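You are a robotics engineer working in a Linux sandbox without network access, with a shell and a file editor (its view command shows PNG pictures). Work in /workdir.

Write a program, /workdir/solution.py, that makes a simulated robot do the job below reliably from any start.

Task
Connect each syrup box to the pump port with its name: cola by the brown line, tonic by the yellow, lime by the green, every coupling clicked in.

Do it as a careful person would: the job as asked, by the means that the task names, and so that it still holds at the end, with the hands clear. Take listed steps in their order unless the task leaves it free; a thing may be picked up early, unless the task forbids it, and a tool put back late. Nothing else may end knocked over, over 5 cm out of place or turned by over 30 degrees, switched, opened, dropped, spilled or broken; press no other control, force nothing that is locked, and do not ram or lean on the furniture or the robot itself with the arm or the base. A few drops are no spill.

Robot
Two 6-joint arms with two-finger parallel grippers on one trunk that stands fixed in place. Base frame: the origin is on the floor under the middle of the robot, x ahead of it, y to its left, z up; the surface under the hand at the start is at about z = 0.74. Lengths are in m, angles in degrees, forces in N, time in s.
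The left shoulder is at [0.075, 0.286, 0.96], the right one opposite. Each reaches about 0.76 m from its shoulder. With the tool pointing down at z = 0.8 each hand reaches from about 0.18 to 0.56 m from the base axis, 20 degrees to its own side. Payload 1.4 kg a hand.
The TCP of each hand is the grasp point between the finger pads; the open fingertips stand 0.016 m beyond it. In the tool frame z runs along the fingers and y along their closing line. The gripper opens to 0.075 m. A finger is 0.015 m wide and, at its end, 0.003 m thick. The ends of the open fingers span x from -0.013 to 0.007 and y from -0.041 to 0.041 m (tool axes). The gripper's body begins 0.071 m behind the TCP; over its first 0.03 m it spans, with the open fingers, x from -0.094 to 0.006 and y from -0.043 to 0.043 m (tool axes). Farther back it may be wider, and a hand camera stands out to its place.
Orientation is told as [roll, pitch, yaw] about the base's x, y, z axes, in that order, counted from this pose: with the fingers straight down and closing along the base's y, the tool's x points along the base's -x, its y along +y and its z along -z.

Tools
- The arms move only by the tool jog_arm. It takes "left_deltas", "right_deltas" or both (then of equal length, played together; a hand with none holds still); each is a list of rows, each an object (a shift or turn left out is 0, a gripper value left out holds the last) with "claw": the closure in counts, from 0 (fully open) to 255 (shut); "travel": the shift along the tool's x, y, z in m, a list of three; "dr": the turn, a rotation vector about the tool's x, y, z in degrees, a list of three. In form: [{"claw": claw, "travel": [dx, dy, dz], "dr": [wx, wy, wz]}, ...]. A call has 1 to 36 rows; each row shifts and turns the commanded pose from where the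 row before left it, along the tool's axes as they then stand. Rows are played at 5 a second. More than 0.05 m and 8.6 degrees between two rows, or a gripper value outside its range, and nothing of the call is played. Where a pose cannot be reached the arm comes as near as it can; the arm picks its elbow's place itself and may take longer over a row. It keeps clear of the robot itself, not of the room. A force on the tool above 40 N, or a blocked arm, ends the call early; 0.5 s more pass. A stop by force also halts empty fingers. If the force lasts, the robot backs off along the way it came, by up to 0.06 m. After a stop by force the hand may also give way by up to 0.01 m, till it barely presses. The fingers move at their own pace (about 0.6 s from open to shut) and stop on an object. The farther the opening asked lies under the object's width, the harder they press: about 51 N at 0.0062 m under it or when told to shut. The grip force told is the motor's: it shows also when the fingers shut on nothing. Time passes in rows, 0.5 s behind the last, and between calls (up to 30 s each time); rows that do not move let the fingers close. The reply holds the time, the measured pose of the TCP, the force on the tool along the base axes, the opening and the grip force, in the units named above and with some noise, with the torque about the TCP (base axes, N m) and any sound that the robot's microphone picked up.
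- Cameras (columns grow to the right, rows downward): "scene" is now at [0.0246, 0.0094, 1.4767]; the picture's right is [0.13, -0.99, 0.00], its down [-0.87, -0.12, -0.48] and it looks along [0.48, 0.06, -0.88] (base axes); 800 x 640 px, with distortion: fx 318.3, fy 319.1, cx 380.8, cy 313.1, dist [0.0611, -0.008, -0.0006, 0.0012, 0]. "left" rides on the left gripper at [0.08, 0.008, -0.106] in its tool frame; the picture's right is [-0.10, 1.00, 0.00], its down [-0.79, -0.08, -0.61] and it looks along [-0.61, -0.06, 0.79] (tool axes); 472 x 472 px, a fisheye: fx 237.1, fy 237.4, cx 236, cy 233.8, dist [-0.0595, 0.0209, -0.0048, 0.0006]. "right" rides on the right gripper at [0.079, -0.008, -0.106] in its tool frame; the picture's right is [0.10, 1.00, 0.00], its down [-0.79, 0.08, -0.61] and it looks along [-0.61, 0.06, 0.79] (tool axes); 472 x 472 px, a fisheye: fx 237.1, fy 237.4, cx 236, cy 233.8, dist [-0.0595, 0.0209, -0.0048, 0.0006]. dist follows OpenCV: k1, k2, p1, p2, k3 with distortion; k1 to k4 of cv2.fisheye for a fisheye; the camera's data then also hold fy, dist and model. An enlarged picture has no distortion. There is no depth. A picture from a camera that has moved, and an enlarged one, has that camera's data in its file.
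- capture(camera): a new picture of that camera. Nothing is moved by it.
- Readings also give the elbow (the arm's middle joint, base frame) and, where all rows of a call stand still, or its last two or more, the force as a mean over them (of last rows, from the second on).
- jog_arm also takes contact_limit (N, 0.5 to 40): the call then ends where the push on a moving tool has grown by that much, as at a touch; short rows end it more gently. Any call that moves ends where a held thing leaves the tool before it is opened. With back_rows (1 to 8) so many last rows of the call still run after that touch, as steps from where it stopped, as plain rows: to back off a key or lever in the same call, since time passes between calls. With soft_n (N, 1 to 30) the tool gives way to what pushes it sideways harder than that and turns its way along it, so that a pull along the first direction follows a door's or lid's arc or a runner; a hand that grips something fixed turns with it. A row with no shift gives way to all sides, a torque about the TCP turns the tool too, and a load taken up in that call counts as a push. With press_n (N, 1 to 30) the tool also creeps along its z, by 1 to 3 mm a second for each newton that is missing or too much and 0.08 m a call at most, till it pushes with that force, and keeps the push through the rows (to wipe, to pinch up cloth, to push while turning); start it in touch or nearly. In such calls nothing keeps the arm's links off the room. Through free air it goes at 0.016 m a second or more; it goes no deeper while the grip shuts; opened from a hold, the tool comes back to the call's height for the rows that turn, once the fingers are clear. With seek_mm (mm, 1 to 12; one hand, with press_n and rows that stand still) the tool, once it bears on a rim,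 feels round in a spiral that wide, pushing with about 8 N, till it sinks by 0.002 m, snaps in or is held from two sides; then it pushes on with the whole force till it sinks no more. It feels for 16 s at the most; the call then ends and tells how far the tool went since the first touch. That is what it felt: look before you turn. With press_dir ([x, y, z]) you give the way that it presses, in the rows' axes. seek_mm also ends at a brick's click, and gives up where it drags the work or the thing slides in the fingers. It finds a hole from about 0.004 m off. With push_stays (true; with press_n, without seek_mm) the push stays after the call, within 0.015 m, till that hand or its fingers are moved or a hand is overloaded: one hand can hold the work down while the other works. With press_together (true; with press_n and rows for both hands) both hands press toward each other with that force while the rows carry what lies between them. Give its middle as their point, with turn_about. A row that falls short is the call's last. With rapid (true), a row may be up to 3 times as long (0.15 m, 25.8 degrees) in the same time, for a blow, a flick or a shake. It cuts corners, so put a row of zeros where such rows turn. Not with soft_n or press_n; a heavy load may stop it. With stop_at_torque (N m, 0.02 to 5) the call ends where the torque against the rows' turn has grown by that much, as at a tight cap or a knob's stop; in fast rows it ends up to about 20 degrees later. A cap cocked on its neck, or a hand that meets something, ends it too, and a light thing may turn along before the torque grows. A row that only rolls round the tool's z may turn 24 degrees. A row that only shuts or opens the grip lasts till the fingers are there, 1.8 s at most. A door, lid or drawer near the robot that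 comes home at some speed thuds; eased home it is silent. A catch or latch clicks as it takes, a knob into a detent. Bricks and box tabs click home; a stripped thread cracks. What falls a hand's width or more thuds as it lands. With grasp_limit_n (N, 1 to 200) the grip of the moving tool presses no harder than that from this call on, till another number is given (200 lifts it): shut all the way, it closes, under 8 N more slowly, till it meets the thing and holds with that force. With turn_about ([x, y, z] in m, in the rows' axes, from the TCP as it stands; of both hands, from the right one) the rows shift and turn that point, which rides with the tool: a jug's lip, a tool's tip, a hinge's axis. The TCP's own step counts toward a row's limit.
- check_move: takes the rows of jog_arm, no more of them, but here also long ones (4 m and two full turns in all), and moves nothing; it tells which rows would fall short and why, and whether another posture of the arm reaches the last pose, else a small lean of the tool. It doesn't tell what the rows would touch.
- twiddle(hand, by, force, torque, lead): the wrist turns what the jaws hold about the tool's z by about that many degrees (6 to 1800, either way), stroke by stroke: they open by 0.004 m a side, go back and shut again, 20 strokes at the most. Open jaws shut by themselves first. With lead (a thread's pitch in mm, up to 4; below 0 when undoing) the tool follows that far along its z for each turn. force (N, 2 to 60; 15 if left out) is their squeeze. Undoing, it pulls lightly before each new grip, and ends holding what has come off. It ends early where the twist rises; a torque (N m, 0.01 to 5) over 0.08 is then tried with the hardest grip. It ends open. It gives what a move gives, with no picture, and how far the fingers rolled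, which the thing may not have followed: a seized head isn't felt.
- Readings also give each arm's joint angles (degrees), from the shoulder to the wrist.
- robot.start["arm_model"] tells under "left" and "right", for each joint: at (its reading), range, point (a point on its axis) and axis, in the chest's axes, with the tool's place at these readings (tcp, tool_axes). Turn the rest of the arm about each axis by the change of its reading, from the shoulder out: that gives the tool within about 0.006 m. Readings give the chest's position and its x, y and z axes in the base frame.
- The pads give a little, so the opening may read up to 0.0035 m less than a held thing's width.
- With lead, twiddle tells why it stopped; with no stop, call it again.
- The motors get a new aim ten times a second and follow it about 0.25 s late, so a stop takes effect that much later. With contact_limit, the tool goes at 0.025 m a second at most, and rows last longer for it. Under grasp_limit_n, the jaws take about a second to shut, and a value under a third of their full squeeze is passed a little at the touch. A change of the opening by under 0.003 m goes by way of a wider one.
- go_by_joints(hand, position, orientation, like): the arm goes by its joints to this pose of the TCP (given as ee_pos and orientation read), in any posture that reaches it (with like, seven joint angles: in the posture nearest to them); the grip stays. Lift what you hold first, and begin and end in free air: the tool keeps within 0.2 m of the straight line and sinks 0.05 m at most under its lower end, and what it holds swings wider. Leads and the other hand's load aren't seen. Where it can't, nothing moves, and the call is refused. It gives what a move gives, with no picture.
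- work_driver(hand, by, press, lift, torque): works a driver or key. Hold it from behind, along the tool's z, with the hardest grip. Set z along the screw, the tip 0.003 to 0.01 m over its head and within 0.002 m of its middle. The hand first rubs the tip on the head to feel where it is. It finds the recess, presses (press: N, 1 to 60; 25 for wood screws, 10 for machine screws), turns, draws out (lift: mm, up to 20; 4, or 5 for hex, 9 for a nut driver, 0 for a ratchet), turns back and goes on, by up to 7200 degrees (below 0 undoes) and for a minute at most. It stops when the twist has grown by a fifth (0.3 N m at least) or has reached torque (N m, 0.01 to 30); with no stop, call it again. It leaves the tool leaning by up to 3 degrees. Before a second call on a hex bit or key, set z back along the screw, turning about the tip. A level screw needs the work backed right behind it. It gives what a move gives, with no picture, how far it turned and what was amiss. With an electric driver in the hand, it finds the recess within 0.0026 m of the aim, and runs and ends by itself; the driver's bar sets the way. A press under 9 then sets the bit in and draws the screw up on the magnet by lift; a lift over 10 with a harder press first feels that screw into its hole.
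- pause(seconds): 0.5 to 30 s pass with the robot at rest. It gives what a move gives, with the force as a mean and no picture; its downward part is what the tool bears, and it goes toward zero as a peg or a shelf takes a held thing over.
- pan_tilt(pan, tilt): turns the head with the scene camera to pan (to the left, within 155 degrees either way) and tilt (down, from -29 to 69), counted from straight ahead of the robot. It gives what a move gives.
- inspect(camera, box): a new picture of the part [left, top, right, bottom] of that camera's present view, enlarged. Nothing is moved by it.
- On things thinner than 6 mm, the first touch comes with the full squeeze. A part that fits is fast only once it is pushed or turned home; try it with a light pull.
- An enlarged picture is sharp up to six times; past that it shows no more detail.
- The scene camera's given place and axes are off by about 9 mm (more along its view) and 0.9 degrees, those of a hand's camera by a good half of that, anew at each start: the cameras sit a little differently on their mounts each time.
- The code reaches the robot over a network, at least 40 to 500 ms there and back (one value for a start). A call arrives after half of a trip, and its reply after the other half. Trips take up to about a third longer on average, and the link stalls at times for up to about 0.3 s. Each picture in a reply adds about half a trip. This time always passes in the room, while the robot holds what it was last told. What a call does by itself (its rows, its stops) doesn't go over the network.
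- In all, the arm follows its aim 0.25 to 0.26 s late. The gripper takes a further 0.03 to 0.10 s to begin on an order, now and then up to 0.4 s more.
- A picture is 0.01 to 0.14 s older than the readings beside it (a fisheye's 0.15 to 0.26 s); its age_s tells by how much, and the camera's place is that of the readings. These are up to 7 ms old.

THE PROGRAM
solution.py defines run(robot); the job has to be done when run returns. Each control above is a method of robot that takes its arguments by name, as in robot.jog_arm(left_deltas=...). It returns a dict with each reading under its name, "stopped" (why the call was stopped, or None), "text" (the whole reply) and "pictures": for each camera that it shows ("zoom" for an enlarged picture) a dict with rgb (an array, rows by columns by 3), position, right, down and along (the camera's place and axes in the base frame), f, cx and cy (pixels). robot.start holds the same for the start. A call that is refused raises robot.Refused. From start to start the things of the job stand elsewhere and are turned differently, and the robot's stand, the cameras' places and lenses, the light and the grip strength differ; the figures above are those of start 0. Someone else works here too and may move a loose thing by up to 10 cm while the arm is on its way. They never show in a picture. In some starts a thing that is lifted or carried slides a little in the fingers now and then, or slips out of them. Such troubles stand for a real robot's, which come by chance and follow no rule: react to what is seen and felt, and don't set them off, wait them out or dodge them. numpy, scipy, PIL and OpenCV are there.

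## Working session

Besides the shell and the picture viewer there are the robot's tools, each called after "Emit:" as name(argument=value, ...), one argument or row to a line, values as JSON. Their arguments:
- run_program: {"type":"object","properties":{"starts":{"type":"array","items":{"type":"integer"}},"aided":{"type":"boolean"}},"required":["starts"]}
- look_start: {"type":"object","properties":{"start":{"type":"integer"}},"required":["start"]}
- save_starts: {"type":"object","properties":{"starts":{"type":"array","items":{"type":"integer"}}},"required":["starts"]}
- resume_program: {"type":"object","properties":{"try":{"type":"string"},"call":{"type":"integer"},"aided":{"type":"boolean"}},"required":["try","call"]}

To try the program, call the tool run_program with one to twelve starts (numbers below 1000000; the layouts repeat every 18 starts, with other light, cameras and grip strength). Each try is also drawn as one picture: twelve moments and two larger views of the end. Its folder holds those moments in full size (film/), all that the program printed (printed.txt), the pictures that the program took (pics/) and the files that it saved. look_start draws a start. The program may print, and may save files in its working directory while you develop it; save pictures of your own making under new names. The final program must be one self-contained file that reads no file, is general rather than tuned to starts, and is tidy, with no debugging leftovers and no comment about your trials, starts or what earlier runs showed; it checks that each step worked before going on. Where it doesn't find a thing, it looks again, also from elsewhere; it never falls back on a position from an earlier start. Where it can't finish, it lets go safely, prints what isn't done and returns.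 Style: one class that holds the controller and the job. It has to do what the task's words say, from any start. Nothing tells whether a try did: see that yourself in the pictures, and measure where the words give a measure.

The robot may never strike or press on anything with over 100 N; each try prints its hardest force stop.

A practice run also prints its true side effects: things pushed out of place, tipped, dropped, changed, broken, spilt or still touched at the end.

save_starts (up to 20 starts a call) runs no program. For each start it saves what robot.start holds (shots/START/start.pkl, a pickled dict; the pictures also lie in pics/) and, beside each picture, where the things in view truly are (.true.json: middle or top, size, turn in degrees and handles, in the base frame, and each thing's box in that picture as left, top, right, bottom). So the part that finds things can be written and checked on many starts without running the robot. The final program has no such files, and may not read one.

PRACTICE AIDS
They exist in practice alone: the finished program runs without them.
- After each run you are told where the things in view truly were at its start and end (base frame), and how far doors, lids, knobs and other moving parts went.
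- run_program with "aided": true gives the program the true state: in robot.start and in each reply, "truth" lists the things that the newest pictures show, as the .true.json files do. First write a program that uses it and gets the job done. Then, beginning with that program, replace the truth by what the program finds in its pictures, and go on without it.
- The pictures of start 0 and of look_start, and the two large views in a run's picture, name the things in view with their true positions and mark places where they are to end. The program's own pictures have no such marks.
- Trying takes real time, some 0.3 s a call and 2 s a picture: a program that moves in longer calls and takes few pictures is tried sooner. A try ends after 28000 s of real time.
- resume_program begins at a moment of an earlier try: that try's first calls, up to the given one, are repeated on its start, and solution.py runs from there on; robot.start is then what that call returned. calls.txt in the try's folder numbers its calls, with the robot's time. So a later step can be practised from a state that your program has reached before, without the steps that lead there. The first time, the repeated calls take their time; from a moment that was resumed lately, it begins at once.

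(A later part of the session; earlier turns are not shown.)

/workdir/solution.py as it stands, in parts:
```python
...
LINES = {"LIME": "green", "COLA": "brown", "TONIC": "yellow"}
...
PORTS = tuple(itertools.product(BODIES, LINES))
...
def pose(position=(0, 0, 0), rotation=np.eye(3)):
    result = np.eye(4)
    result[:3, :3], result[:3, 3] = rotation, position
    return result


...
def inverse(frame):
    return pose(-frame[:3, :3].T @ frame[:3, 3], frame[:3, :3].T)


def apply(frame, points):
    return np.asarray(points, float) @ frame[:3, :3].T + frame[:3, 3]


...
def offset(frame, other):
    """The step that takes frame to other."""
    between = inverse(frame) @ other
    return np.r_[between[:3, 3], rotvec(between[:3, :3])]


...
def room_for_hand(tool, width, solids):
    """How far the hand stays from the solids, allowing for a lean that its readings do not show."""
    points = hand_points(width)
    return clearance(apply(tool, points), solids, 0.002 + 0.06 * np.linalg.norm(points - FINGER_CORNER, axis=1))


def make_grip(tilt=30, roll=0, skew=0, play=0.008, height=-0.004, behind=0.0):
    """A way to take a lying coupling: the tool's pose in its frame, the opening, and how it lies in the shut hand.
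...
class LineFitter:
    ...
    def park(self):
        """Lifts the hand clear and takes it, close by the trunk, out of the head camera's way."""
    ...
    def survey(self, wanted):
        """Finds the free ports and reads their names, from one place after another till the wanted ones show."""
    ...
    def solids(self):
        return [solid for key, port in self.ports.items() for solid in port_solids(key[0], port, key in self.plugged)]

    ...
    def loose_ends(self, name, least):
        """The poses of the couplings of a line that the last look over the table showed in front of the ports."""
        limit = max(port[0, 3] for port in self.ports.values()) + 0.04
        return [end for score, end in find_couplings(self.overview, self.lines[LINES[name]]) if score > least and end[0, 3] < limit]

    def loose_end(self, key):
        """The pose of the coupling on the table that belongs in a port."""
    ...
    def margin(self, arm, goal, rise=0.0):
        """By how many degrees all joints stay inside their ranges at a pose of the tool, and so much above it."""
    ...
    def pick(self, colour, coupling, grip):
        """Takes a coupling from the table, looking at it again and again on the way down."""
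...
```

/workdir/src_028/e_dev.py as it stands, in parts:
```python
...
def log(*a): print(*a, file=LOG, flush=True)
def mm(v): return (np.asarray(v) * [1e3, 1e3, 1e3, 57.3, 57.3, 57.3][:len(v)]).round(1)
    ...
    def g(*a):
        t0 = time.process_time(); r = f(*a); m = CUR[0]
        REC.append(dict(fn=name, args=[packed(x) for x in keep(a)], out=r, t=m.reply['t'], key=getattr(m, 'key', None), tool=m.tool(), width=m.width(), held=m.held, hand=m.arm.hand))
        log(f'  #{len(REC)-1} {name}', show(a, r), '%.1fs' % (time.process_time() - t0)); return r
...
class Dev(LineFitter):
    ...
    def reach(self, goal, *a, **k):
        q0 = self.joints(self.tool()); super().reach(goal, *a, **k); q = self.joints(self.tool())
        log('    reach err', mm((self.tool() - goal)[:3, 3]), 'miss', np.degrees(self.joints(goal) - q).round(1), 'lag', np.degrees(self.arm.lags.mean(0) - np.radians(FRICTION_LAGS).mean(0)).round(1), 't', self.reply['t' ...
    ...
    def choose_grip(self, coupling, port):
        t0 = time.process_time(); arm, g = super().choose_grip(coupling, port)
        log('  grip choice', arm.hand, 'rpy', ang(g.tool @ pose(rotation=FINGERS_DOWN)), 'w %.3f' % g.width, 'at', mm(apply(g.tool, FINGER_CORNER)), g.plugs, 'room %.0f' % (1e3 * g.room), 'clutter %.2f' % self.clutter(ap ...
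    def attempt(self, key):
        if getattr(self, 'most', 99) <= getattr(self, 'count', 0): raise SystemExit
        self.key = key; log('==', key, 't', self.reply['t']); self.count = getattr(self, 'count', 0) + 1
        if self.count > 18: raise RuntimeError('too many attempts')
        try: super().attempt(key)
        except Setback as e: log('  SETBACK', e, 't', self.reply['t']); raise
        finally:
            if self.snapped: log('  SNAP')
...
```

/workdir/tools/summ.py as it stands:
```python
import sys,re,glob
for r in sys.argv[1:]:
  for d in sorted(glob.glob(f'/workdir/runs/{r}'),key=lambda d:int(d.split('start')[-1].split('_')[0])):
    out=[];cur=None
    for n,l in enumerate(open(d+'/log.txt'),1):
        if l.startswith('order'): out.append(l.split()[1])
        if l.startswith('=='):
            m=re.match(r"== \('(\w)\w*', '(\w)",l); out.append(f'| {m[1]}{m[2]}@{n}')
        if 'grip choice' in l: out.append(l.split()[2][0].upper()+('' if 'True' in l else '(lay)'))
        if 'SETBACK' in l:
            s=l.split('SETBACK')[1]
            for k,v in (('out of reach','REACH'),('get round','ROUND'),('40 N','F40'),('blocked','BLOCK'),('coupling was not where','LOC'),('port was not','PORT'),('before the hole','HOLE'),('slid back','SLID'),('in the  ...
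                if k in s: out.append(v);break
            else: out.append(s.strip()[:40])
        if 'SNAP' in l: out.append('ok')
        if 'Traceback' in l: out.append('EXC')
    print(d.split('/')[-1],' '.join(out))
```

Emit:
resume_program(
  try="028_start227",
  call=293,
)

```text
start 227: the program ran to its end; ended at 850 s after 209 calls; force stops 0; side effects: none; picture: runs/029_start227/film.png
truly, at the start (base frame, m): green line middle [0.497, 0.038, 0.744]; green coupling middle [0.513, 0.304, 0.749], turned 174.0 degrees; green coupling middle [0.482, -0.227, 0.749], turned 174.0 degrees; brown line middle [0.445, 0.013, 0.744]; brown coupling middle [0.447, 0.28, 0.749], turned 177.0 degrees; brown coupling middle [0.444, -0.252, 0.749], turned 176.0 degrees; yellow line middle [0.357, 0.026, 0.744]; yellow coupling middle [0.381, 0.291, 0.749], turned 172.0 degrees; yellow coupling middle [0.332, -0.239, 0.749], turned 172.0 degrees; small green bottle middle [0.315, -0.615, 0.802], turned -14.0 degrees; small purple bottle middle [0.4, -0.615, 0.802], turned 5.0 degrees; small blue bottle middle [0.315, -0.725, 0.802], turned -7.0 degrees; small orange bottle middle [0.4, -0.725, 0.802], turned 9.0 degrees; lime syrup box middle [0.621, 0.05, 0.786], turned -90.0 degrees; tonic syrup box middle [0.621, 0.155, 0.786], turned -90.0 degrees; teal takeaway box inner wall middle [0.455, 0.379, 0.741], turned to 0.0 degrees (shut 90.0, open 0.0)
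truly, at the end (base frame, m): green line middle [0.449, 0.003, 0.744]; green coupling middle [0.458, 0.269, 0.749], turned 169.0 degrees; green coupling middle [0.496, -0.255, 0.749], turned -161.0 degrees; brown line middle [0.426, 0.081, 0.764]; brown coupling middle [0.527, 0.26, 0.782], turned 80.0 degrees; brown coupling middle [0.527, -0.108, 0.781], turned -1.0 degrees; yellow line middle [0.442, -0.059, 0.771]; yellow coupling middle [0.527, 0.154, 0.782], turned -64.0 degrees; yellow coupling middle [0.526, -0.267, 0.782], turned -106.0 degrees; teal takeaway box left front ear middle [0.357, 0.423, 0.741], turned to 0.0 degrees (shut 90.0, open 0.0); teal takeaway box left side middle [0.357, 0.528, 0.741], turned to 0.0 degrees (shut 90.0, open 0.0); small green bottle middle [0.315, -0.615, 0.802], turned -14.0 degrees; small purple bottle middle [0.4, -0.615, 0.802], turned 5.0 degrees; teal takeaway box front wall middle [0.455, 0.424, 0.741], turned to -0.0 degrees (shut 90.0, open 0.0); teal takeaway box wall top middle [0.455, 0.401, 0.741], turned to 0.0 degrees (shut 90.0, open 0.0); teal takeaway box left back ear middle [0.357, 0.631, 0.741], turned to 0.0 degrees (shut 90.0, open 0.0)
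truly, parts that move: teal takeaway box inner wall turns from 90 (shut) to 0 (open) degrees: 0 at the start, 0 to 0 on the way, 0 at the end; teal takeaway box left front ear turns from 90 (shut) to 0 (open) degrees: 0 at the start, 0 to 0 on the way, 0 at the end; teal takeaway box left side turns from 90 (shut) to 0 (open) degrees: 0 at the start, 0 to 0 on the way, 0 at the end; teal takeaway box front wall turns from 90 (shut) to 0 (open) degrees: -0 at the start, -0 to -0 on the way, -0 at the end; teal takeaway box wall top turns from 90 (shut) to 0 (open) degrees: 0 at the start, 0 to 0 on the way, 0 at the end; teal takeaway box left back ear turns from 90 (shut) to 0 (open) degrees: 0 at the start, 0 to 0 on the way, 0 at the end; teal takeaway box right front ear turns from 90 (shut) to 0 (open) degrees: 0 at the start, 0 to 0 on the way, 0 at the end
TONIC box: the nose could not be brought before the hole
attempts 5 plugged 4 t 850.3
```

```bash
cd /workdir; python3 tools/summ.py '029_*'; grep -n "find_couplings\|find_ports\|grip choice\|SETBACK\|^==\|lay \|  grip " runs/029_start227/log.txt | cut -c1-200
```

```text
029_start227 | bT@3 L HOLE | bT@99 L ok | pT@136 R ok | bC@173 L ok | pC@215 R ok
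1:  #0 find_ports [('bL', 0.92, [0.549, 0.034]), ('bT', 0.91, [0.547, 0.139]), ('bC', 0.93, [0.546, 0.243])] 1.4s
2:  #1 find_ports [('bL', 0.93, [0.549, 0.034]), ('pC', 0.89, [0.545, -0.104]), ('pL', 0.89, [0.535, -0.182]), ('pT', 0.88, [0.525, -0.263])] 1.9s
3:== ('box', 'TONIC') t 498.9
4:  #2 find_ports [('bL', 0.92, [0.549, 0.034]), ('bT', 0.91, [0.547, 0.139]), ('bC', 0.93, [0.546, 0.243])] 1.3s
5:  #3 find_ports [('bL', 0.93, [0.549, 0.034]), ('pC', 0.89, [0.545, -0.104]), ('pL', 0.89, [0.535, -0.183]), ('pT', 0.88, [0.525, -0.263])] 1.9s
6:  #4 find_couplings [(1.0, [0.399, 0.274], 78), (0.99, [0.342, -0.251], -96), (0.45, [0.658, 0.458], 12)] 0.7s
7:  grip choice left rpy [  0. -30.   0.] w 0.034 at [-9.  0. -4.] True room 87 clutter 0.00 margin 26 2.5s
20:  grip 0.0166 56.2
96:  SETBACK the nose could not be brought before the hole t 599.2
97:  lay [0.395 0.29  0.747] 75.57952330977359
99:== ('box', 'TONIC') t 614.2
100:  #44 find_ports [('bL', 0.92, [0.549, 0.034]), ('bT', 0.91, [0.548, 0.14]), ('bC', 0.94, [0.546, 0.243])] 1.3s
101:  #45 find_ports [('bL', 0.93, [0.549, 0.034]), ('bL', 0.55, [0.548, 0.139]), ('pC', 0.89, [0.545, -0.104]), ('pL', 0.89, [0.535, -0.183]), ('pT', 0.88, [0.525, -0.263])] 1.5s
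102:  #46 find_couplings [(1.0, [0.391, 0.274], 78), (0.99, [0.342, -0.248], -90), (0.45, [0.658, 0.458], 12)] 0.5s
103:  grip choice left rpy [  0. -30.   0.] w 0.034 at [-9.  0. -4.] True room 95 clutter 0.00 margin 25 1.6s
112:  grip 0.0165 56.2
136:== ('pump', 'TONIC') t 670.3
137:  #58 find_ports [('bL', 0.92, [0.549, 0.034]), ('bC', 0.94, [0.546, 0.243])] 1.1s
138:  #59 find_ports [('bL', 0.93, [0.549, 0.034]), ('pC', 0.89, [0.545, -0.104]), ('pL', 0.89, [0.535, -0.183]), ('pT', 0.88, [0.525, -0.263])] 1.6s
139:  #60 find_couplings [(1.0, [0.348, -0.256], -78), (0.46, [0.658, 0.458], 12), (0.39, [0.664, 0.373], 0)] 0.7s
140:  grip choice right rpy [  0. -30.   0.] w 0.034 at [-9.  0. -4.] True room 78 clutter 0.00 margin 19 2.7s
149:  grip 0.0164 55.7
173:== ('box', 'COLA') t 730.1
174:  #72 find_ports [('bL', 0.92, [0.549, 0.034]), ('bC', 0.94, [0.546, 0.243])] 1.2s
175:  #73 find_ports [('pC', 0.89, [0.55, -0.123]), ('pL', 0.89, [0.55, -0.204]), ('bL', 0.93, [0.549, 0.034])] 1.4s
176:  #74 find_couplings [(0.99, [0.475, 0.314], 66), (0.96, [0.504, -0.19], -59), (0.2, [0.457, 0.274], -108)] 0.3s
177:  grip choice left rpy [  0. -30.   0.] w 0.034 at [-9.  0. -4.] True room 28 clutter 0.00 margin 49 2.8s
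186:  grip 0.0165 56.0
210:  #86 find_ports [('bL', 0.92, [0.549, 0.034])] 1.0s
211:  #87 find_ports [('pC', 0.89, [0.55, -0.123]), ('pL', 0.89, [0.55, -0.204]), ('bL', 0.93, [0.549, 0.034])] 1.4s
212:  #88 find_couplings [(0.98, [0.507, -0.271], -66), (0.67, [0.465, 0.248], 84), (0.23, [0.459, 0.205], -108)] 0.3s
213:  #89 find_couplings [(0.98, [0.507, -0.271], -66), (0.67, [0.465, 0.248], 84), (0.23, [0.459, 0.205], -108)] 0.3s
214:  #90 find_couplings [(0.98, [0.487, -0.169], -59), (0.2, [0.423, -0.043], -41), (0.19, [0.381, 0.065], -120)] 0.3s
215:== ('pump', 'COLA') t 787.6
216:  #91 find_ports [('bL', 0.92, [0.549, 0.034])] 0.9s
217:  #92 find_ports [('pC', 0.89, [0.55, -0.123]), ('pL', 0.89, [0.55, -0.204]), ('bL', 0.93, [0.549, 0.034])] 1.4s
218:  #93 find_couplings [(0.98, [0.487, -0.169], -59), (0.2, [0.426, -0.047], -48), (0.18, [0.381, 0.065], -120)] 0.2s
219:  grip choice right rpy [  0. -30.   0.] w 0.034 at [-9.  0. -4.] True room 19 clutter 0.00 margin 35 2.3s
228:  grip 0.0164 55.8
```

View /workdir/runs/029_start227/film.png

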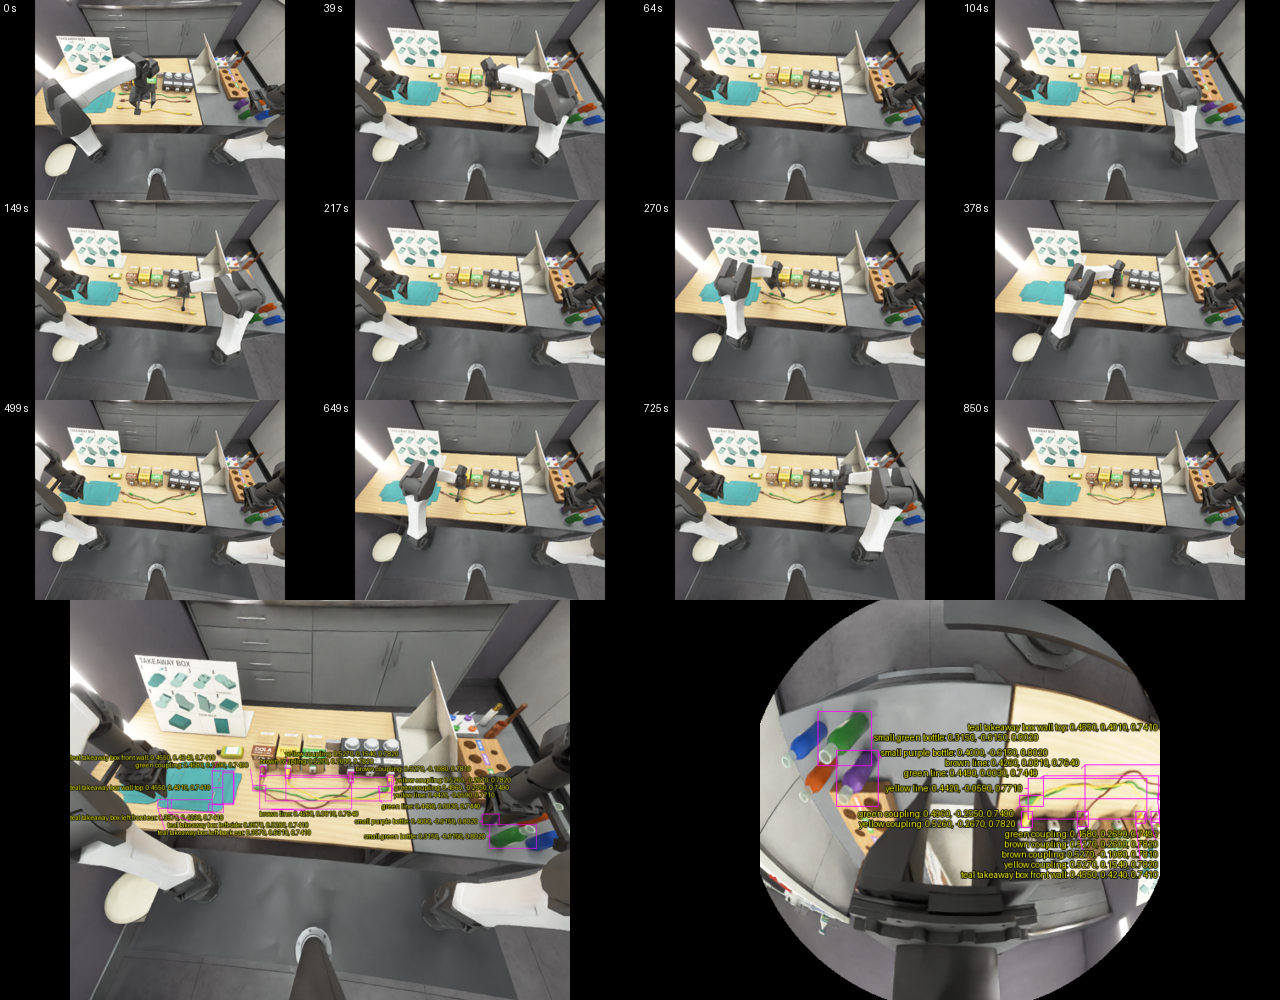

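```bash
cd /workdir && sed -n 18,70p runs/029_start227/log.txt | cut -c1-200
```

```text
    reach err [-7.7  0.3 -0.6] miss [-0.4  0.1 -0.5 -1.2 -0.3 -0. ] lag [-1.1  2.4 -3.2 -0.3  0.9  2.1] t 530.1
  #10 find_lying_coupling (0.008, array([ 0.6, -0.3, -0.1,  0. ,  0. ,  0. ]), array([0.47, 0.8 ])) 0.8s
  grip 0.0166 56.2
    reach err [ -7.6 -12.2  -2. ] miss [-1.2  0.3 -0.8  0.3  1.1 -2.4] lag [-1.8  2.5 -3.2 -0.1  1.5  1.3] t 537.4
  #11 find_station (array([ -1.3, -10.1,   7.6,   1.4,  -1.6,  -3.1]), array([0.57, 0.82], dtype=float32)) 1.3s
    reach err [-4.7  2.4 -3.4] miss [ 0.2  0.1 -1.   0.2  0.  -1.1] lag [-1.7  2.5 -3.2 -0.   1.5  0.7] t 541.3
  #12 find_held_coupling (0.004, array([ 1.9, -0.8,  1.3, -1. , -1.1, -0.9]), array([0.57, 0.76])) 0.8s
  #13 find_hole (False, array([ 4.5,  2.4, -0.6]), array([0.8, 1. ], dtype=float32)) 0.1s
    corner [-13.1   0.7  -5.5] nose [-37.6  -0.8  -4.2] True
    reach err [-4.2 -0.2 -4.4] miss [-0.2  0.1 -1.4  1.3  0.1 -0.2] lag [-1.8  2.5 -3.2  0.7  1.5  0.6] t 544.2
  #14 find_held_coupling (0.004, array([-1.2,  0.5,  0. ,  0.2,  0.2,  0. ]), array([0.6 , 0.79])) 0.8s
  #15 find_hole (True, array([-0.8, -0.4, -0.6]), array([0.69, 1.  ], dtype=float32)) 0.1s
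    corner [-11.9   0.2  -5.6] nose [-20.7   0.4  -6.8] True
    reach err [-1.3 -2.9  4.1] miss [-0.3  0.7 -0.  -0.6  0.1 -0.5] lag [-1.9  2.8 -3.2  0.4  1.6  0.4] t 547.3
    reach err [-6.5  2.2 -5.7] miss [ 0.2 -0.  -1.2  0.3  0.6  0. ] lag [-1.9  2.7 -3.2  0.6  1.9  0.4] t 549.4
  #16 find_held_coupling (0.004, array([ 0. , -0.1,  0. ,  0.1,  0. ,  0.1]), array([0.6 , 0.78])) 0.9s
  #17 find_hole (True, array([-0.6, -1.3,  0.4]), array([0.72, 1.  ], dtype=float32)) 0.1s
    corner [-11.9   0.3  -5.6] nose [-22.4   2.9  -9.7] True
    reach err [-0.3 -0.5  1.9] miss [-0.2  0.2  0.2 -0.5 -0.4 -0.4] lag [-2.   2.8 -3.1  0.3  1.7  0.2] t 552.3
    reach err [-7.5  2.  -5.6] miss [-0.1 -0.  -1.2  0.  -0.  -0. ] lag [-2.   2.8 -3.2  0.3  1.7  0.2] t 554.0
  #18 find_held_coupling (0.004, array([ 0.5, -0.1, -0.1, -0.1, -0.1,  0. ]), array([0.6 , 0.78])) 0.8s
  #19 find_hole (True, array([-0.1, -0.6,  0.3]), array([0.71, 1.  ], dtype=float32)) 0.0s
    corner [-12.4   0.4  -5.5] nose [-23.3   2.   -9.5] True
    reach err [-0.2 -0.   1. ] miss [ 0.1  0.3 -0.4  0.4  0.3  0.3] lag [-2.   2.9 -3.2  0.5  1.8  0.3] t 556.9
    reach err [-5.6  3.9 -6.7] miss [ 0.2 -0.5 -0.6 -0.3 -0.1  0.3] lag [-1.9  2.7 -3.2  0.4  1.8  0.3] t 558.6
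  #20 find_held_coupling (0.004, array([-0.6,  0.1, -0.2,  0.1, -0.1,  0.1]), array([0.58, 0.79])) 0.7s
  #21 find_hole (True, array([-0.4, -0.2, -0.2]), array([0.76, 1.  ], dtype=float32)) 0.0s
    corner [-11.8   0.3  -5.3] nose [-22.4   3.9 -10.5] True
    reach err [-1.  -0.7 -0.3] miss [-0.1  0.  -0.1 -0.1 -0.  -0.2] lag [-2.   2.7 -3.2  0.3  1.8  0.2] t 561.3
    reach err [-5.1  2.  -3.6] miss [-0.   0.2 -1.2  0.5  0.   0.4] lag [-2.   2.8 -3.2  0.6  1.8  0.4] t 563.0
  #22 find_held_coupling (0.004, array([-0. ,  0. , -0.2,  0. ,  0.1, -0. ]), array([0.58, 0.78])) 0.7s
  #23 find_hole (True, array([-0.3, -0.4,  0.1]), array([0.72, 1.  ], dtype=float32)) 0.0s
    corner [-11.8   0.2  -5.2] nose [-21.    1.9  -7.2] True
    reach err [-5.2  3.5 -3.4] miss [ 0.2  0.1 -0.9 -0.2 -0.1 -0.1] lag [-2.   2.8 -3.2  0.5  1.8  0.4] t 565.3
  #24 find_held_coupling (0.004, array([-0.2,  0.1, -0.4, -0. ,  0. , -0.1]), array([0.59, 0.76])) 0.8s
  #25 find_hole (True, array([-0.5, -0.6, -1. ]), array([0.71, 1.  ], dtype=float32)) 0.0s
    corner [-11.6   0.1  -4.8] nose [-11.3   4.   -2.9] True
    reach err [-7.2  2.  -3.9] miss [-0.1  0.2 -1.  -0.3 -0.  -0.1] lag [-2.   2.9 -3.2  0.5  1.8  0.4] t 567.7
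  #26 find_held_coupling (0.004, array([ 0.3, -0.1,  0.6, -0. , -0.2,  0.1]), array([0.6 , 0.76])) 0.9s
  #27 find_hole (True, array([-0.5, -2.6,  1.1]), array([0.67, 1.  ], dtype=float32)) 0.1s
    corner [-11.9   0.3  -5.3] nose [-10.8   4.1  -4.6] True
    reach err [-5.3  2.9 -3.9] miss [ 0.1  0.1 -1.1  0.2 -0.1  0. ] lag [-2.   2.9 -3.2  0.5  1.8  0.4] t 570.0
  #28 find_held_coupling (0.004, array([-0.1, -0.4,  0. ,  0. ,  0. , -0. ]), array([0.58, 0.76])) 0.7s
  #29 find_hole (True, array([-0.5, -1.2, -0. ]), array([0.65, 1.  ], dtype=float32)) 0.0s
    corner [-11.9   0.7  -5.3] nose [-9.2  3.4 -3.8] True
    reach err [-7.1  2.7 -5.5] miss [-0.   0.  -1.1 -0.1 -0.1  0. ] lag [-2.   2.9 -3.2  0.5  1.8  0.4] t 572.3
    bear 8 tip [ 0.8  3.8 -3.2] [0.5 0.2 0.3] F [-6. -0. -1.]
  #30 find_held_coupling (0.004, array([ 0.3,  0.3, -0.2,  0.1, -0.1,  0. ]), array([0.61, 0.74])) 0.8s
  #31 find_hole (True, array([-0.1,  3.6,  2.7]), array([0.63, 1.  ], dtype=float32)) 0.0s
    corner [-12.2   0.5  -5.1] nose [ 1.3  0.5 -6. ] True
    reach err [ 3.  -2.9 -0. ] miss [-0.2  0.1 -0.7  2.   0.  -0.2] lag [-2.1  3.  -3.2  1.3  1.8  0.3] t 579.1
  #32 find_held_coupling (0.004, array([ 0. ,  0.1,  0.3, -0.1, -0.1,  0.2]), array([0.59, 0.74])) 0.9s
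  #33 find_hole (False, array([ 0.1, -2.4, -0.5]), array([0.79, 1.  ], dtype=float32)) 0.1s
```

```bash
cd /workdir && cat > src/shove.py <<'EOF'
class resumed(Dev):
    todo = None
    def shove(self, key):
        self.survey([key]); a = self.loose_end(key)
        others = [e for n in LINES if n != key[1] for e in self.loose_ends(n, 0.6) if np.linalg.norm((e - a)[:2, 3]) < 0.12 and abs(offset(a, e)[5]) < 0.8]
        if not others: return
        b = min(others, key=lambda e: np.linalg.norm((e - a)[:2, 3])); rel = apply(inverse(a), b[:3, 3]); side = np.sign(rel[1])
        self.arm, _ = self.choose_grip(a, key); g = make_grip(30, 0, 0, -0.006); g.tool = pose([0, -side * 0.022, 0]) @ g.tool; g.room = 1
        if room_for_hand(a @ g.tool, 0.01, self.solids()) < 0.01 or self.margin(self.arm, a @ g.tool, 0.14) < 3: return
        log('  INJECT shove', mm(rel)); self.held = None
        with contextlib.suppress(Setback): self.pick(LINES[key[1]], a, g)
        if self.held is not None:
            goal = self.lying @ pose([np.clip(rel[0], -0.0, 0.0), rel[1] + side * 0.008, 0]) @ g.tool
            with contextlib.suppress(Setback):
                if room_for_hand(pose(-self.arm.shift) @ goal, 0.01, self.solids()) > 0.005: self.reach(goal, step=0.008, in_free_air=False)
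        self.held = None; self.park(); self.failed_grips.clear()
    def connect(self, key, tries):
        if self.todo is None: self.todo = set(PORTS)
        if key in self.todo:
            self.todo.remove(key); self.key = key
            try: self.shove(key)
            except Setback as e: log('  shove failed', e); self.held = None; self.park()
        return super().connect(key, tries)
EOF
./build.sh && sed -i 's/self.count > 18/self.count > 30/' src/e_dev.py && ./build.sh && cat src/shove.py >> solution.py && python3 -m py_compile solution.py; rm -rf __pycache__
```

```text
(no output)
```

Emit:
run_program(
  starts=[227,218,225,233,221,216],
)

```text
start 227: the program ran to its end; ended at 579 s after 336 calls; force stops 0; side effects: none; picture: runs/030_start227/film.png
truly, at the start (base frame, m): green line middle [0.497, 0.038, 0.744]; green coupling middle [0.513, 0.304, 0.749], turned 174.0 degrees; green coupling middle [0.482, -0.227, 0.749], turned 174.0 degrees; brown line middle [0.445, 0.013, 0.744]; brown coupling middle [0.447, 0.28, 0.749], turned 177.0 degrees; brown coupling middle [0.444, -0.252, 0.749], turned 176.0 degrees; yellow line middle [0.357, 0.026, 0.744]; yellow coupling middle [0.381, 0.291, 0.749], turned 172.0 degrees; yellow coupling middle [0.332, -0.239, 0.749], turned 172.0 degrees; small green bottle middle [0.315, -0.615, 0.802], turned -14.0 degrees; small purple bottle middle [0.4, -0.615, 0.802], turned 5.0 degrees; small blue bottle middle [0.315, -0.725, 0.802], turned -7.0 degrees; small orange bottle middle [0.4, -0.725, 0.802], turned 9.0 degrees; lime syrup box middle [0.621, 0.05, 0.786], turned -90.0 degrees; tonic syrup box middle [0.621, 0.155, 0.786], turned -90.0 degrees; teal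 takeaway box inner wall middle [0.455, 0.379, 0.741], turned to 0.0 degrees (shut 90.0, open 0.0)
truly, at the end (base frame, m): green line middle [0.408, -0.031, 0.761]; green coupling middle [0.527, 0.05, 0.782], turned -108.0 degrees; green coupling middle [0.52, -0.179, 0.782], turned -177.0 degrees; brown line middle [0.424, 0.068, 0.759]; brown coupling middle [0.527, 0.259, 0.782], turned -54.0 degrees; brown coupling middle [0.524, -0.099, 0.782], turned 152.0 degrees; yellow line middle [0.428, -0.05, 0.763]; yellow coupling middle [0.527, 0.154, 0.782], turned -58.0 degrees; yellow coupling middle [0.515, -0.258, 0.782], turned 124.0 degrees; teal takeaway box left front ear middle [0.357, 0.423, 0.741], turned to 0.0 degrees (shut 90.0, open 0.0); teal takeaway box left side middle [0.357, 0.528, 0.741], turned to 0.0 degrees (shut 90.0, open 0.0); small green bottle middle [0.315, -0.615, 0.802], turned -14.0 degrees; small purple bottle middle [0.4, -0.615, 0.802], turned 5.0 degrees; teal takeaway box front wall middle [0.455, 0.424, 0.741], turned to -0.0 degrees (shut 90.0, open 0.0); teal takeaway box wall top middle [0.455, 0.401, 0.741], turned to 0.0 degrees (shut 90.0, open 0.0); teal takeaway box left back ear middle [0.357, 0.631, 0.741], turned to 0.0 degrees (shut 90.0, open 0.0)
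truly, parts that move: teal takeaway box inner wall turns from 90 (shut) to 0 (open) degrees: 0 at the start, 0 to 0 on the way, 0 at the end; teal takeaway box left front ear turns from 90 (shut) to 0 (open) degrees: 0 at the start, 0 to 0 on the way, 0 at the end; teal takeaway box left side turns from 90 (shut) to 0 (open) degrees: 0 at the start, 0 to 0 on the way, 0 at the end; teal takeaway box front wall turns from 90 (shut) to 0 (open) degrees: -0 at the start, -0 to -0 on the way, -0 at the end; teal takeaway box wall top turns from 90 (shut) to 0 (open) degrees: 0 at the start, 0 to 0 on the way, 0 at the end; teal takeaway box left back ear turns from 90 (shut) to 0 (open) degrees: 0 at the start, 0 to 0 on the way, 0 at the end; teal takeaway box right front ear turns from 90 (shut) to 0 (open) degrees: 0 at the start, 0 to 0 on the way, 0 at the end
COLA pump: the fingers did not hold the coupling squarely
COLA pump: the fingers did not get round the coupling
All three lines are connected and every coupling has clicked in.
attempts 9 plugged 6 t 578.3

start 218: the program ran to its end; ended at 502 s after 288 calls; force stops 0; side effects: none; picture: runs/030_start218/film.png
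truly, at the start (base frame, m): green line middle [0.429, -0.016, 0.744]; green coupling middle [0.437, 0.25, 0.749], turned 176.0 degrees; green coupling middle [0.422, -0.281, 0.749], turned 175.0 degrees; brown line middle [0.383, -0.014, 0.744]; brown coupling middle [0.386, 0.252, 0.749], turned 177.0 degrees; brown coupling middle [0.38, -0.28, 0.749], turned 176.0 degrees; yellow line middle [0.308, -0.064, 0.744]; yellow coupling middle [0.306, 0.202, 0.749], turned 177.0 degrees; yellow coupling middle [0.31, -0.33, 0.749], turned 178.0 degrees; syrup pump unit middle [0.556, -0.21, 0.794], turned -88.0 degrees; lime syrup box middle [0.571, 0.0, 0.786], turned -90.0 degrees; tonic syrup box middle [0.571, 0.105, 0.786], turned -90.0 degrees; teal takeaway box inner wall middle [0.405, 0.329, 0.741], turned to 0.0 degrees (shut 90.0, open 0.0); cola syrup box middle [0.571, 0.21, 0.786], turned -90.0 degrees; teal takeaway box left front ear middle [0.307, 0.373, 0.741], turned to 0.0 degrees (shut 90.0, open 0.0); teal takeaway box wall top middle [0.405, 0.351, 0.741], turned to 0.0 degrees (shut 90.0, open 0.0)
truly, at the end (base frame, m): green line middle [0.359, -0.075, 0.76]; green coupling middle [0.477, 0.0, 0.782], turned -133.0 degrees; green coupling middle [0.477, -0.21, 0.782], turned 177.0 degrees; brown line middle [0.37, 0.026, 0.758]; brown coupling middle [0.477, 0.21, 0.782], turned -75.0 degrees; brown coupling middle [0.476, -0.13, 0.782], turned 179.0 degrees; yellow line middle [0.378, -0.092, 0.762]; yellow coupling middle [0.477, 0.104, 0.782], turned -52.0 degrees; yellow coupling middle [0.476, -0.289, 0.782], turned -166.0 degrees; teal takeaway box left side middle [0.307, 0.478, 0.741], turned to 0.0 degrees (shut 90.0,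 open 0.0); teal takeaway box left front ear middle [0.307, 0.373, 0.741], turned to 0.0 degrees (shut 90.0, open 0.0); teal takeaway box left back ear middle [0.307, 0.581, 0.741], turned to 0.0 degrees (shut 90.0, open 0.0); teal takeaway box middle [0.405, 0.478, 0.741], turned 0.0 degrees; teal takeaway box front wall middle [0.405, 0.374, 0.741], turned to -0.0 degrees (shut 90.0, open 0.0); teal takeaway box wall top middle [0.405, 0.351, 0.741], turned to 0.0 degrees (shut 90.0, open 0.0); teal takeaway box back wall middle [0.405, 0.582, 0.741], turned to -0.0 degrees (shut 90.0, open 0.0)
truly, parts that move: teal takeaway box inner wall turns from 90 (shut) to 0 (open) degrees: 0 at the start, 0 to 0 on the way, 0 at the end; teal takeaway box left front ear turns from 90 (shut) to 0 (open) degrees: 0 at the start, 0 to 0 on the way, 0 at the end; teal takeaway box wall top turns from 90 (shut) to 0 (open) degrees: 0 at the start, 0 to 0 on the way, 0 at the end; teal takeaway box left side turns from 90 (shut) to 0 (open) degrees: 0 at the start, 0 to 0 on the way, 0 at the end; teal takeaway box left back ear turns from 90 (shut) to 0 (open) degrees: 0 at the start, 0 to 0 on the way, 0 at the end; teal takeaway box front wall turns from 90 (shut) to 0 (open) degrees: -0 at the start, -0 to -0 on the way, -0 at the end; teal takeaway box back wall turns from 90 (shut) to 0 (open) degrees: -0 at the start, -0 to -0 on the way, -0 at the end; teal takeaway box right front ear turns from 90 (shut) to 0 (open) degrees: 0 at the start, 0 to 0 on the way, 0 at the end
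COLA pump: the fingers did not hold the coupling squarely
All three lines are connected and every coupling has clicked in.
attempts 8 plugged 6 t 500.4

start 225: the program ran to its end; ended at 475 s after 291 calls; force stops 0; side effects: none; picture: runs/030_start225/film.png
truly, at the start (base frame, m): green line middle [0.447, 0.146, 0.744]; green coupling middle [0.453, 0.412, 0.749], turned 176.0 degrees; green coupling middle [0.441, -0.12, 0.749], turned 176.0 degrees; brown line middle [0.387, 0.18, 0.744]; brown coupling middle [0.375, 0.446, 0.749], turned 180.0 degrees; brown coupling middle [0.4, -0.086, 0.749], turned 180.0 degrees; yellow line middle [0.339, 0.169, 0.744]; yellow coupling middle [0.336, 0.435, 0.749], turned 177.0 degrees; yellow coupling middle [0.341, -0.097, 0.749], turned 178.0 degrees; teal takeaway box left front ear middle [0.307, 0.573, 0.741], turned to 0.0 degrees (shut 90.0, open 0.0); teal takeaway box inner wall middle [0.405, 0.529, 0.741], turned to 0.0 degrees (shut 90.0, open 0.0); teal takeaway box wall top middle [0.405, 0.551, 0.741], turned to 0.0 degrees (shut 90.0, open 0.0); teal takeaway box front wall middle [0.405, 0.574, 0.741], turned to -0.0 degrees (shut 90.0, open 0.0); teal takeaway box left side middle [0.307, 0.678, 0.741], turned to 0.0 degrees (shut 90.0, open 0.0); teal takeaway box middle [0.405, 0.678, 0.741], turned 0.0 degrees; syrup pump unit middle [0.554, -0.003, 0.794], turned -92.0 degrees
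truly, at the end (base frame, m): green line middle [0.358, 0.13, 0.761]; green coupling middle [0.477, 0.2, 0.782], turned -29.0 degrees; green coupling middle [0.477, -0.007, 0.782], turned -111.0 degrees; brown line middle [0.369, 0.227, 0.759]; brown coupling middle [0.477, 0.41, 0.782], turned -4.0 degrees; brown coupling middle [0.477, 0.073, 0.782], turned 140.0 degrees; yellow line middle [0.377, 0.109, 0.763]; yellow coupling middle [0.477, 0.304, 0.782], turned -36.0 degrees; yellow coupling middle [0.476, -0.086, 0.782], turned -147.0 degrees; small green bottle middle [0.265, -0.465, 0.802], turned -14.0 degrees; small purple bottle middle [0.35, -0.465, 0.802], turned 5.0 degrees; small blue bottle middle [0.265, -0.575, 0.802], turned -7.0 degrees; small orange bottle middle [0.35, -0.575, 0.802], turned 9.0 degrees; teal takeaway box left front ear middle [0.307, 0.573, 0.741], turned to -0.0 degrees (shut 90.0, open 0.0); teal takeaway box inner wall middle [0.405, 0.529, 0.741], turned to 0.0 degrees (shut 90.0, open 0.0); teal takeaway box wall top middle [0.405, 0.551, 0.741], turned to 0.0 degrees (shut 90.0, open 0.0)
truly, parts that move: teal takeaway box left front ear turns from 90 (shut) to 0 (open) degrees: 0 at the start, 0 to 0 on the way, -0 at the end; teal takeaway box inner wall turns from 90 (shut) to 0 (open) degrees: 0 at the start, 0 to 0 on the way, 0 at the end; teal takeaway box wall top turns from 90 (shut) to 0 (open) degrees: 0 at the start, 0 to 0 on the way, 0 at the end; teal takeaway box front wall turns from 90 (shut) to 0 (open) degrees: -0 at the start, -0 to -0 on the way, -0 at the end; teal takeaway box left side turns from 90 (shut) to 0 (open) degrees: 0 at the start, 0 to 0 on the way, 0 at the end; teal takeaway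 box right front ear turns from 90 (shut) to 0 (open) degrees: 0 at the start, 0 to 0 on the way, -0 at the end
All three lines are connected and every coupling has clicked in.
attempts 7 plugged 6 t 474.1

start 233: the program ran to its end; ended at 422 s after 252 calls; force stops 0; side effects: none; picture: runs/030_start233/film.png
truly, at the start (base frame, m): green line middle [0.449, 0.088, 0.744]; green coupling middle [0.452, 0.354, 0.749], turned 177.0 degrees; green coupling middle [0.445, -0.178, 0.749], turned 176.0 degrees; brown line middle [0.342, 0.028, 0.744]; brown coupling middle [0.405, 0.286, 0.749], turned 168.0 degrees; brown coupling middle [0.282, -0.231, 0.749], turned 169.0 degrees; yellow line middle [0.301, 0.054, 0.746]; yellow coupling middle [0.312, 0.308, 0.749], turned 157.0 degrees; yellow coupling middle [0.399, -0.185, 0.749], turned -53.0 degrees; syrup pump unit middle [0.554, -0.121, 0.794], turned -89.0 degrees; lime syrup box middle [0.571, 0.1, 0.786], turned -90.0 degrees; tonic syrup box middle [0.571, 0.205, 0.786], turned -90.0 degrees
truly, at the end (base frame, m): green line middle [0.359, 0.02, 0.76]; green coupling middle [0.477, 0.1, 0.782], turned -74.0 degrees; green coupling middle [0.477, -0.122, 0.782], turned -134.0 degrees; brown line middle [0.371, 0.122, 0.758]; brown coupling middle [0.477, 0.31, 0.782], turned -26.0 degrees; brown coupling middle [0.476, -0.043, 0.782], turned -160.0 degrees; yellow line middle [0.384, -0.001, 0.762]; yellow coupling middle [0.477, 0.204, 0.782], turned -28.0 degrees; yellow coupling middle [0.477, -0.201, 0.782], turned -135.0 degrees; small green bottle middle [0.265, -0.565, 0.802], turned -14.0 degrees; teal takeaway box left front ear middle [0.307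, 0.473, 0.741], turned to 0.0 degrees (shut 90.0, open 0.0); small purple bottle middle [0.35, -0.565, 0.802], turned 5.0 degrees; teal takeaway box left side middle [0.307, 0.578, 0.741], turned to 0.0 degrees (shut 90.0, open 0.0); teal takeaway box wall top middle [0.405, 0.451, 0.741], turned to 0.0 degrees (shut 90.0, open 0.0); teal takeaway box front wall middle [0.405, 0.474, 0.741], turned to -0.0 degrees (shut 90.0, open 0.0); teal takeaway box inner wall middle [0.405, 0.429, 0.741], turned to 0.0 degrees (shut 90.0, open 0.0)
truly, parts that move: teal takeaway box left front ear turns from 90 (shut) to 0 (open) degrees: 0 at the start, 0 to 0 on the way, 0 at the end; teal takeaway box left side turns from 90 (shut) to 0 (open) degrees: 0 at the start, 0 to 0 on the way, 0 at the end; teal takeaway box wall top turns from 90 (shut) to 0 (open) degrees: 0 at the start, 0 to 0 on the way, 0 at the end; teal takeaway box front wall turns from 90 (shut) to 0 (open) degrees: -0 at the start, -0 to -0 on the way, -0 at the end; teal takeaway box inner wall turns from 90 (shut) to 0 (open) degrees: 0 at the start, 0 to 0 on the way, 0 at the end; teal takeaway box right front ear turns from 90 (shut) to 0 (open) degrees: 0 at the start, 0 to 0 on the way, 0 at the end; teal takeaway box left back ear turns from 90 (shut) to 0 (open) degrees: 0 at the start, 0 to 0 on the way, 0 at the end
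All three lines are connected and every coupling has clicked in.
attempts 7 plugged 6 t 420.8

start 221: the program ran to its end; ended at 436 s after 256 calls; force stops 0; side effects: none; picture: runs/030_start221/film.png
truly, at the start (base frame, m): green line middle [0.423, 0.046, 0.744]; green coupling middle [0.425, 0.312, 0.749], turned 177.0 degrees; green coupling middle [0.42, -0.22, 0.749], turned 176.0 degrees; brown line middle [0.375, 0.055, 0.744]; brown coupling middle [0.374, 0.321, 0.749], turned 177.0 degrees; brown coupling middle [0.376, -0.211, 0.749], turned 177.0 degrees; yellow line middle [0.282, 0.031, 0.744]; yellow coupling middle [0.304, 0.296, 0.749], turned 172.0 degrees; yellow coupling middle [0.259, -0.234, 0.749], turned 173.0 degrees; syrup pump unit middle [0.537, -0.109, 0.794], turned -90.0 degrees; lime syrup box middle [0.571, 0.1, 0.786], turned -90.0 degrees; tonic syrup box middle [0.571, 0.205, 0.786], turned -90.0 degrees; small green bottle middle [0.265, -0.565, 0.802], turned -14.0 degrees; small purple bottle middle [0.35, -0.565, 0.802], turned 5.0 degrees; cola syrup box middle [0.566, 0.311, 0.786], turned -90.0 degrees
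truly, at the end (base frame, m): green line middle [0.357, 0.023, 0.761]; green coupling middle [0.476, 0.1, 0.782], turned 91.0 degrees; green coupling middle [0.477, -0.116, 0.782], turned -148.0 degrees; brown line middle [0.375, 0.117, 0.759]; brown coupling middle [0.477, 0.311, 0.782], turned -21.0 degrees; brown coupling middle [0.476, -0.037, 0.782], turned 139.0 degrees; yellow line middle [0.379, 0.005, 0.763]; yellow coupling middle [0.477, 0.204, 0.782], turned -31.0 degrees; yellow coupling middle [0.476, -0.195, 0.782], turned -119.0 degrees; small green bottle middle [0.265, -0.565, 0.802], turned -14.0 degrees; teal takeaway box left front ear middle [0.307, 0.473, 0.741], turned to 0.0 degrees (shut 90.0, open 0.0); small purple bottle middle [0.35, -0.565, 0.802], turned 5.0 degrees; teal takeaway box left side middle [0.307, 0.578, 0.741], turned to 0.0 degrees (shut 90.0, open 0.0); teal takeaway box wall top middle [0.405, 0.451, 0.741], turned to 0.0 degrees (shut 90.0, open 0.0); teal takeaway box front wall middle [0.405, 0.474, 0.741], turned to -0.0 degrees (shut 90.0, open 0.0); teal takeaway box inner wall middle [0.405, 0.429, 0.741], turned to 0.0 degrees (shut 90.0, open 0.0)
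truly, parts that move: teal takeaway box left front ear turns from 90 (shut) to 0 (open) degrees: 0 at the start, 0 to 0 on the way, 0 at the end; teal takeaway box left side turns from 90 (shut) to 0 (open) degrees: 0 at the start, 0 to 0 on the way, 0 at the end; teal takeaway box wall top turns from 90 (shut) to 0 (open) degrees: 0 at the start, 0 to 0 on the way, 0 at the end; teal takeaway box inner wall turns from 90 (shut) to 0 (open) degrees: 0 at the start, 0 to 0 on the way, 0 at the end; teal takeaway box front wall turns from 90 (shut) to 0 (open) degrees: -0 at the start, -0 to -0 on the way, -0 at the end; teal takeaway box left back ear turns from 90 (shut) to 0 (open) degrees: 0 at the start, 0 to 0 on the way, 0 at the end; teal takeaway box right front ear turns from 90 (shut) to 0 (open) degrees: 0 at the start, 0 to 0 on the way, 0 at the end
All three lines are connected and every coupling has clicked in.
attempts 6 plugged 6 t 435.2

start 216: the program ran to its end; ended at 625 s after 323 calls; force stops 1, the hardest at 44 N; side effects: bitters leaflet was pushed out of place; picture: runs/030_start216/film.png
truly, at the start (base frame, m): green line middle [0.434, -0.007, 0.744]; green coupling middle [0.421, 0.259, 0.749], turned 180.0 degrees; green coupling middle [0.446, -0.272, 0.749], turned 180.0 degrees; brown line middle [0.39, 0.006, 0.744]; brown coupling middle [0.381, 0.272, 0.749], turned 179.0 degrees; brown coupling middle [0.399, -0.26, 0.749], turned 179.0 degrees; yellow line middle [0.307, 0.01, 0.744]; yellow coupling middle [0.301, 0.276, 0.749], turned 178.0 degrees; yellow coupling middle [0.313, -0.256, 0.749], turned 179.0 degrees; syrup pump unit middle [0.556, -0.141, 0.794], turned -89.0 degrees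; lime syrup box middle [0.571, 0.05, 0.786], turned -90.0 degrees; tonic syrup box middle [0.571, 0.155, 0.786], turned -90.0 degrees; teal takeaway box inner wall middle [0.405, 0.379, 0.741], turned to 0.0 degrees (shut 90.0, open 0.0); cola syrup box middle [0.571, 0.26, 0.786], turned -90.0 degrees; teal takeaway box left front ear middle [0.307, 0.423, 0.741], turned to 0.0 degrees (shut 90.0, open 0.0); teal takeaway box wall top middle [0.405, 0.401, 0.741], turned to 0.0 degrees (shut 90.0, open 0.0)
truly, at the end (base frame, m): green line middle [0.356, -0.012, 0.761]; green coupling middle [0.477, 0.05, 0.782], turned -105.0 degrees; green coupling middle [0.477, -0.143, 0.782], turned -132.0 degrees; brown line middle [0.364, 0.084, 0.759]; brown coupling middle [0.477, 0.26, 0.782], turned 5.0 degrees; brown coupling middle [0.476, -0.063, 0.782], turned -102.0 degrees; yellow line middle [0.373, -0.034, 0.762]; yellow coupling middle [0.477, 0.154, 0.782], turned -58.0 degrees; yellow coupling middle [0.477, -0.222, 0.782], turned -128.0 degrees; teal takeaway box left front ear middle [0.307, 0.423, 0.741], turned to 0.0 degrees (shut 90.0, open 0.0); teal takeaway box left side middle [0.307, 0.528, 0.741], turned to 0.0 degrees (shut 90.0, open 0.0); small green bottle middle [0.265, -0.615, 0.802], turned -14.0 degrees; teal takeaway box front wall middle [0.405, 0.424, 0.741], turned to -0.0 degrees (shut 90.0, open 0.0); teal takeaway box wall top middle [0.405, 0.401, 0.741], turned to 0.0 degrees (shut 90.0, open 0.0); small purple bottle middle [0.35, -0.615, 0.802], turned 5.0 degrees; teal takeaway box middle [0.405, 0.528, 0.741], turned 0.0 degrees
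truly, parts that move: teal takeaway box inner wall turns from 90 (shut) to 0 (open) degrees: 0 at the start, 0 to 0 on the way, 0 at the end; teal takeaway box left front ear turns from 90 (shut) to 0 (open) degrees: 0 at the start, 0 to 0 on the way, 0 at the end; teal takeaway box wall top turns from 90 (shut) to 0 (open) degrees: 0 at the start, 0 to 0 on the way, 0 at the end; teal takeaway box left side turns from 90 (shut) to 0 (open) degrees: 0 at the start, 0 to 0 on the way, 0 at the end; teal takeaway box front wall turns from 90 (shut) to 0 (open) degrees: -0 at the start, -0 to -0 on the way, -0 at the end; teal takeaway box left back ear turns from 90 (shut) to 0 (open) degrees: 0 at the start, 0 to 0 on the way, 0 at the end; teal takeaway box right front ear turns from 90 (shut) to 0 (open) degrees: 0 at the start, 0 to 0 on the way, 0 at the end
COLA pump: the fingers did not get round the coupling
LIME pump: stopped in row 4 (right hand): the arm was blocked (forearm on something outside); the commanded pose is now the measured one
LIME pump: stopped in row 4 (right hand): the force on the tool passed its limit at 44 N (the readings are from after the stop); the commanded pose is now the measured one
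All three lines are connected and every coupling has clicked in.
attempts 10 plugged 6 t 623.3
```

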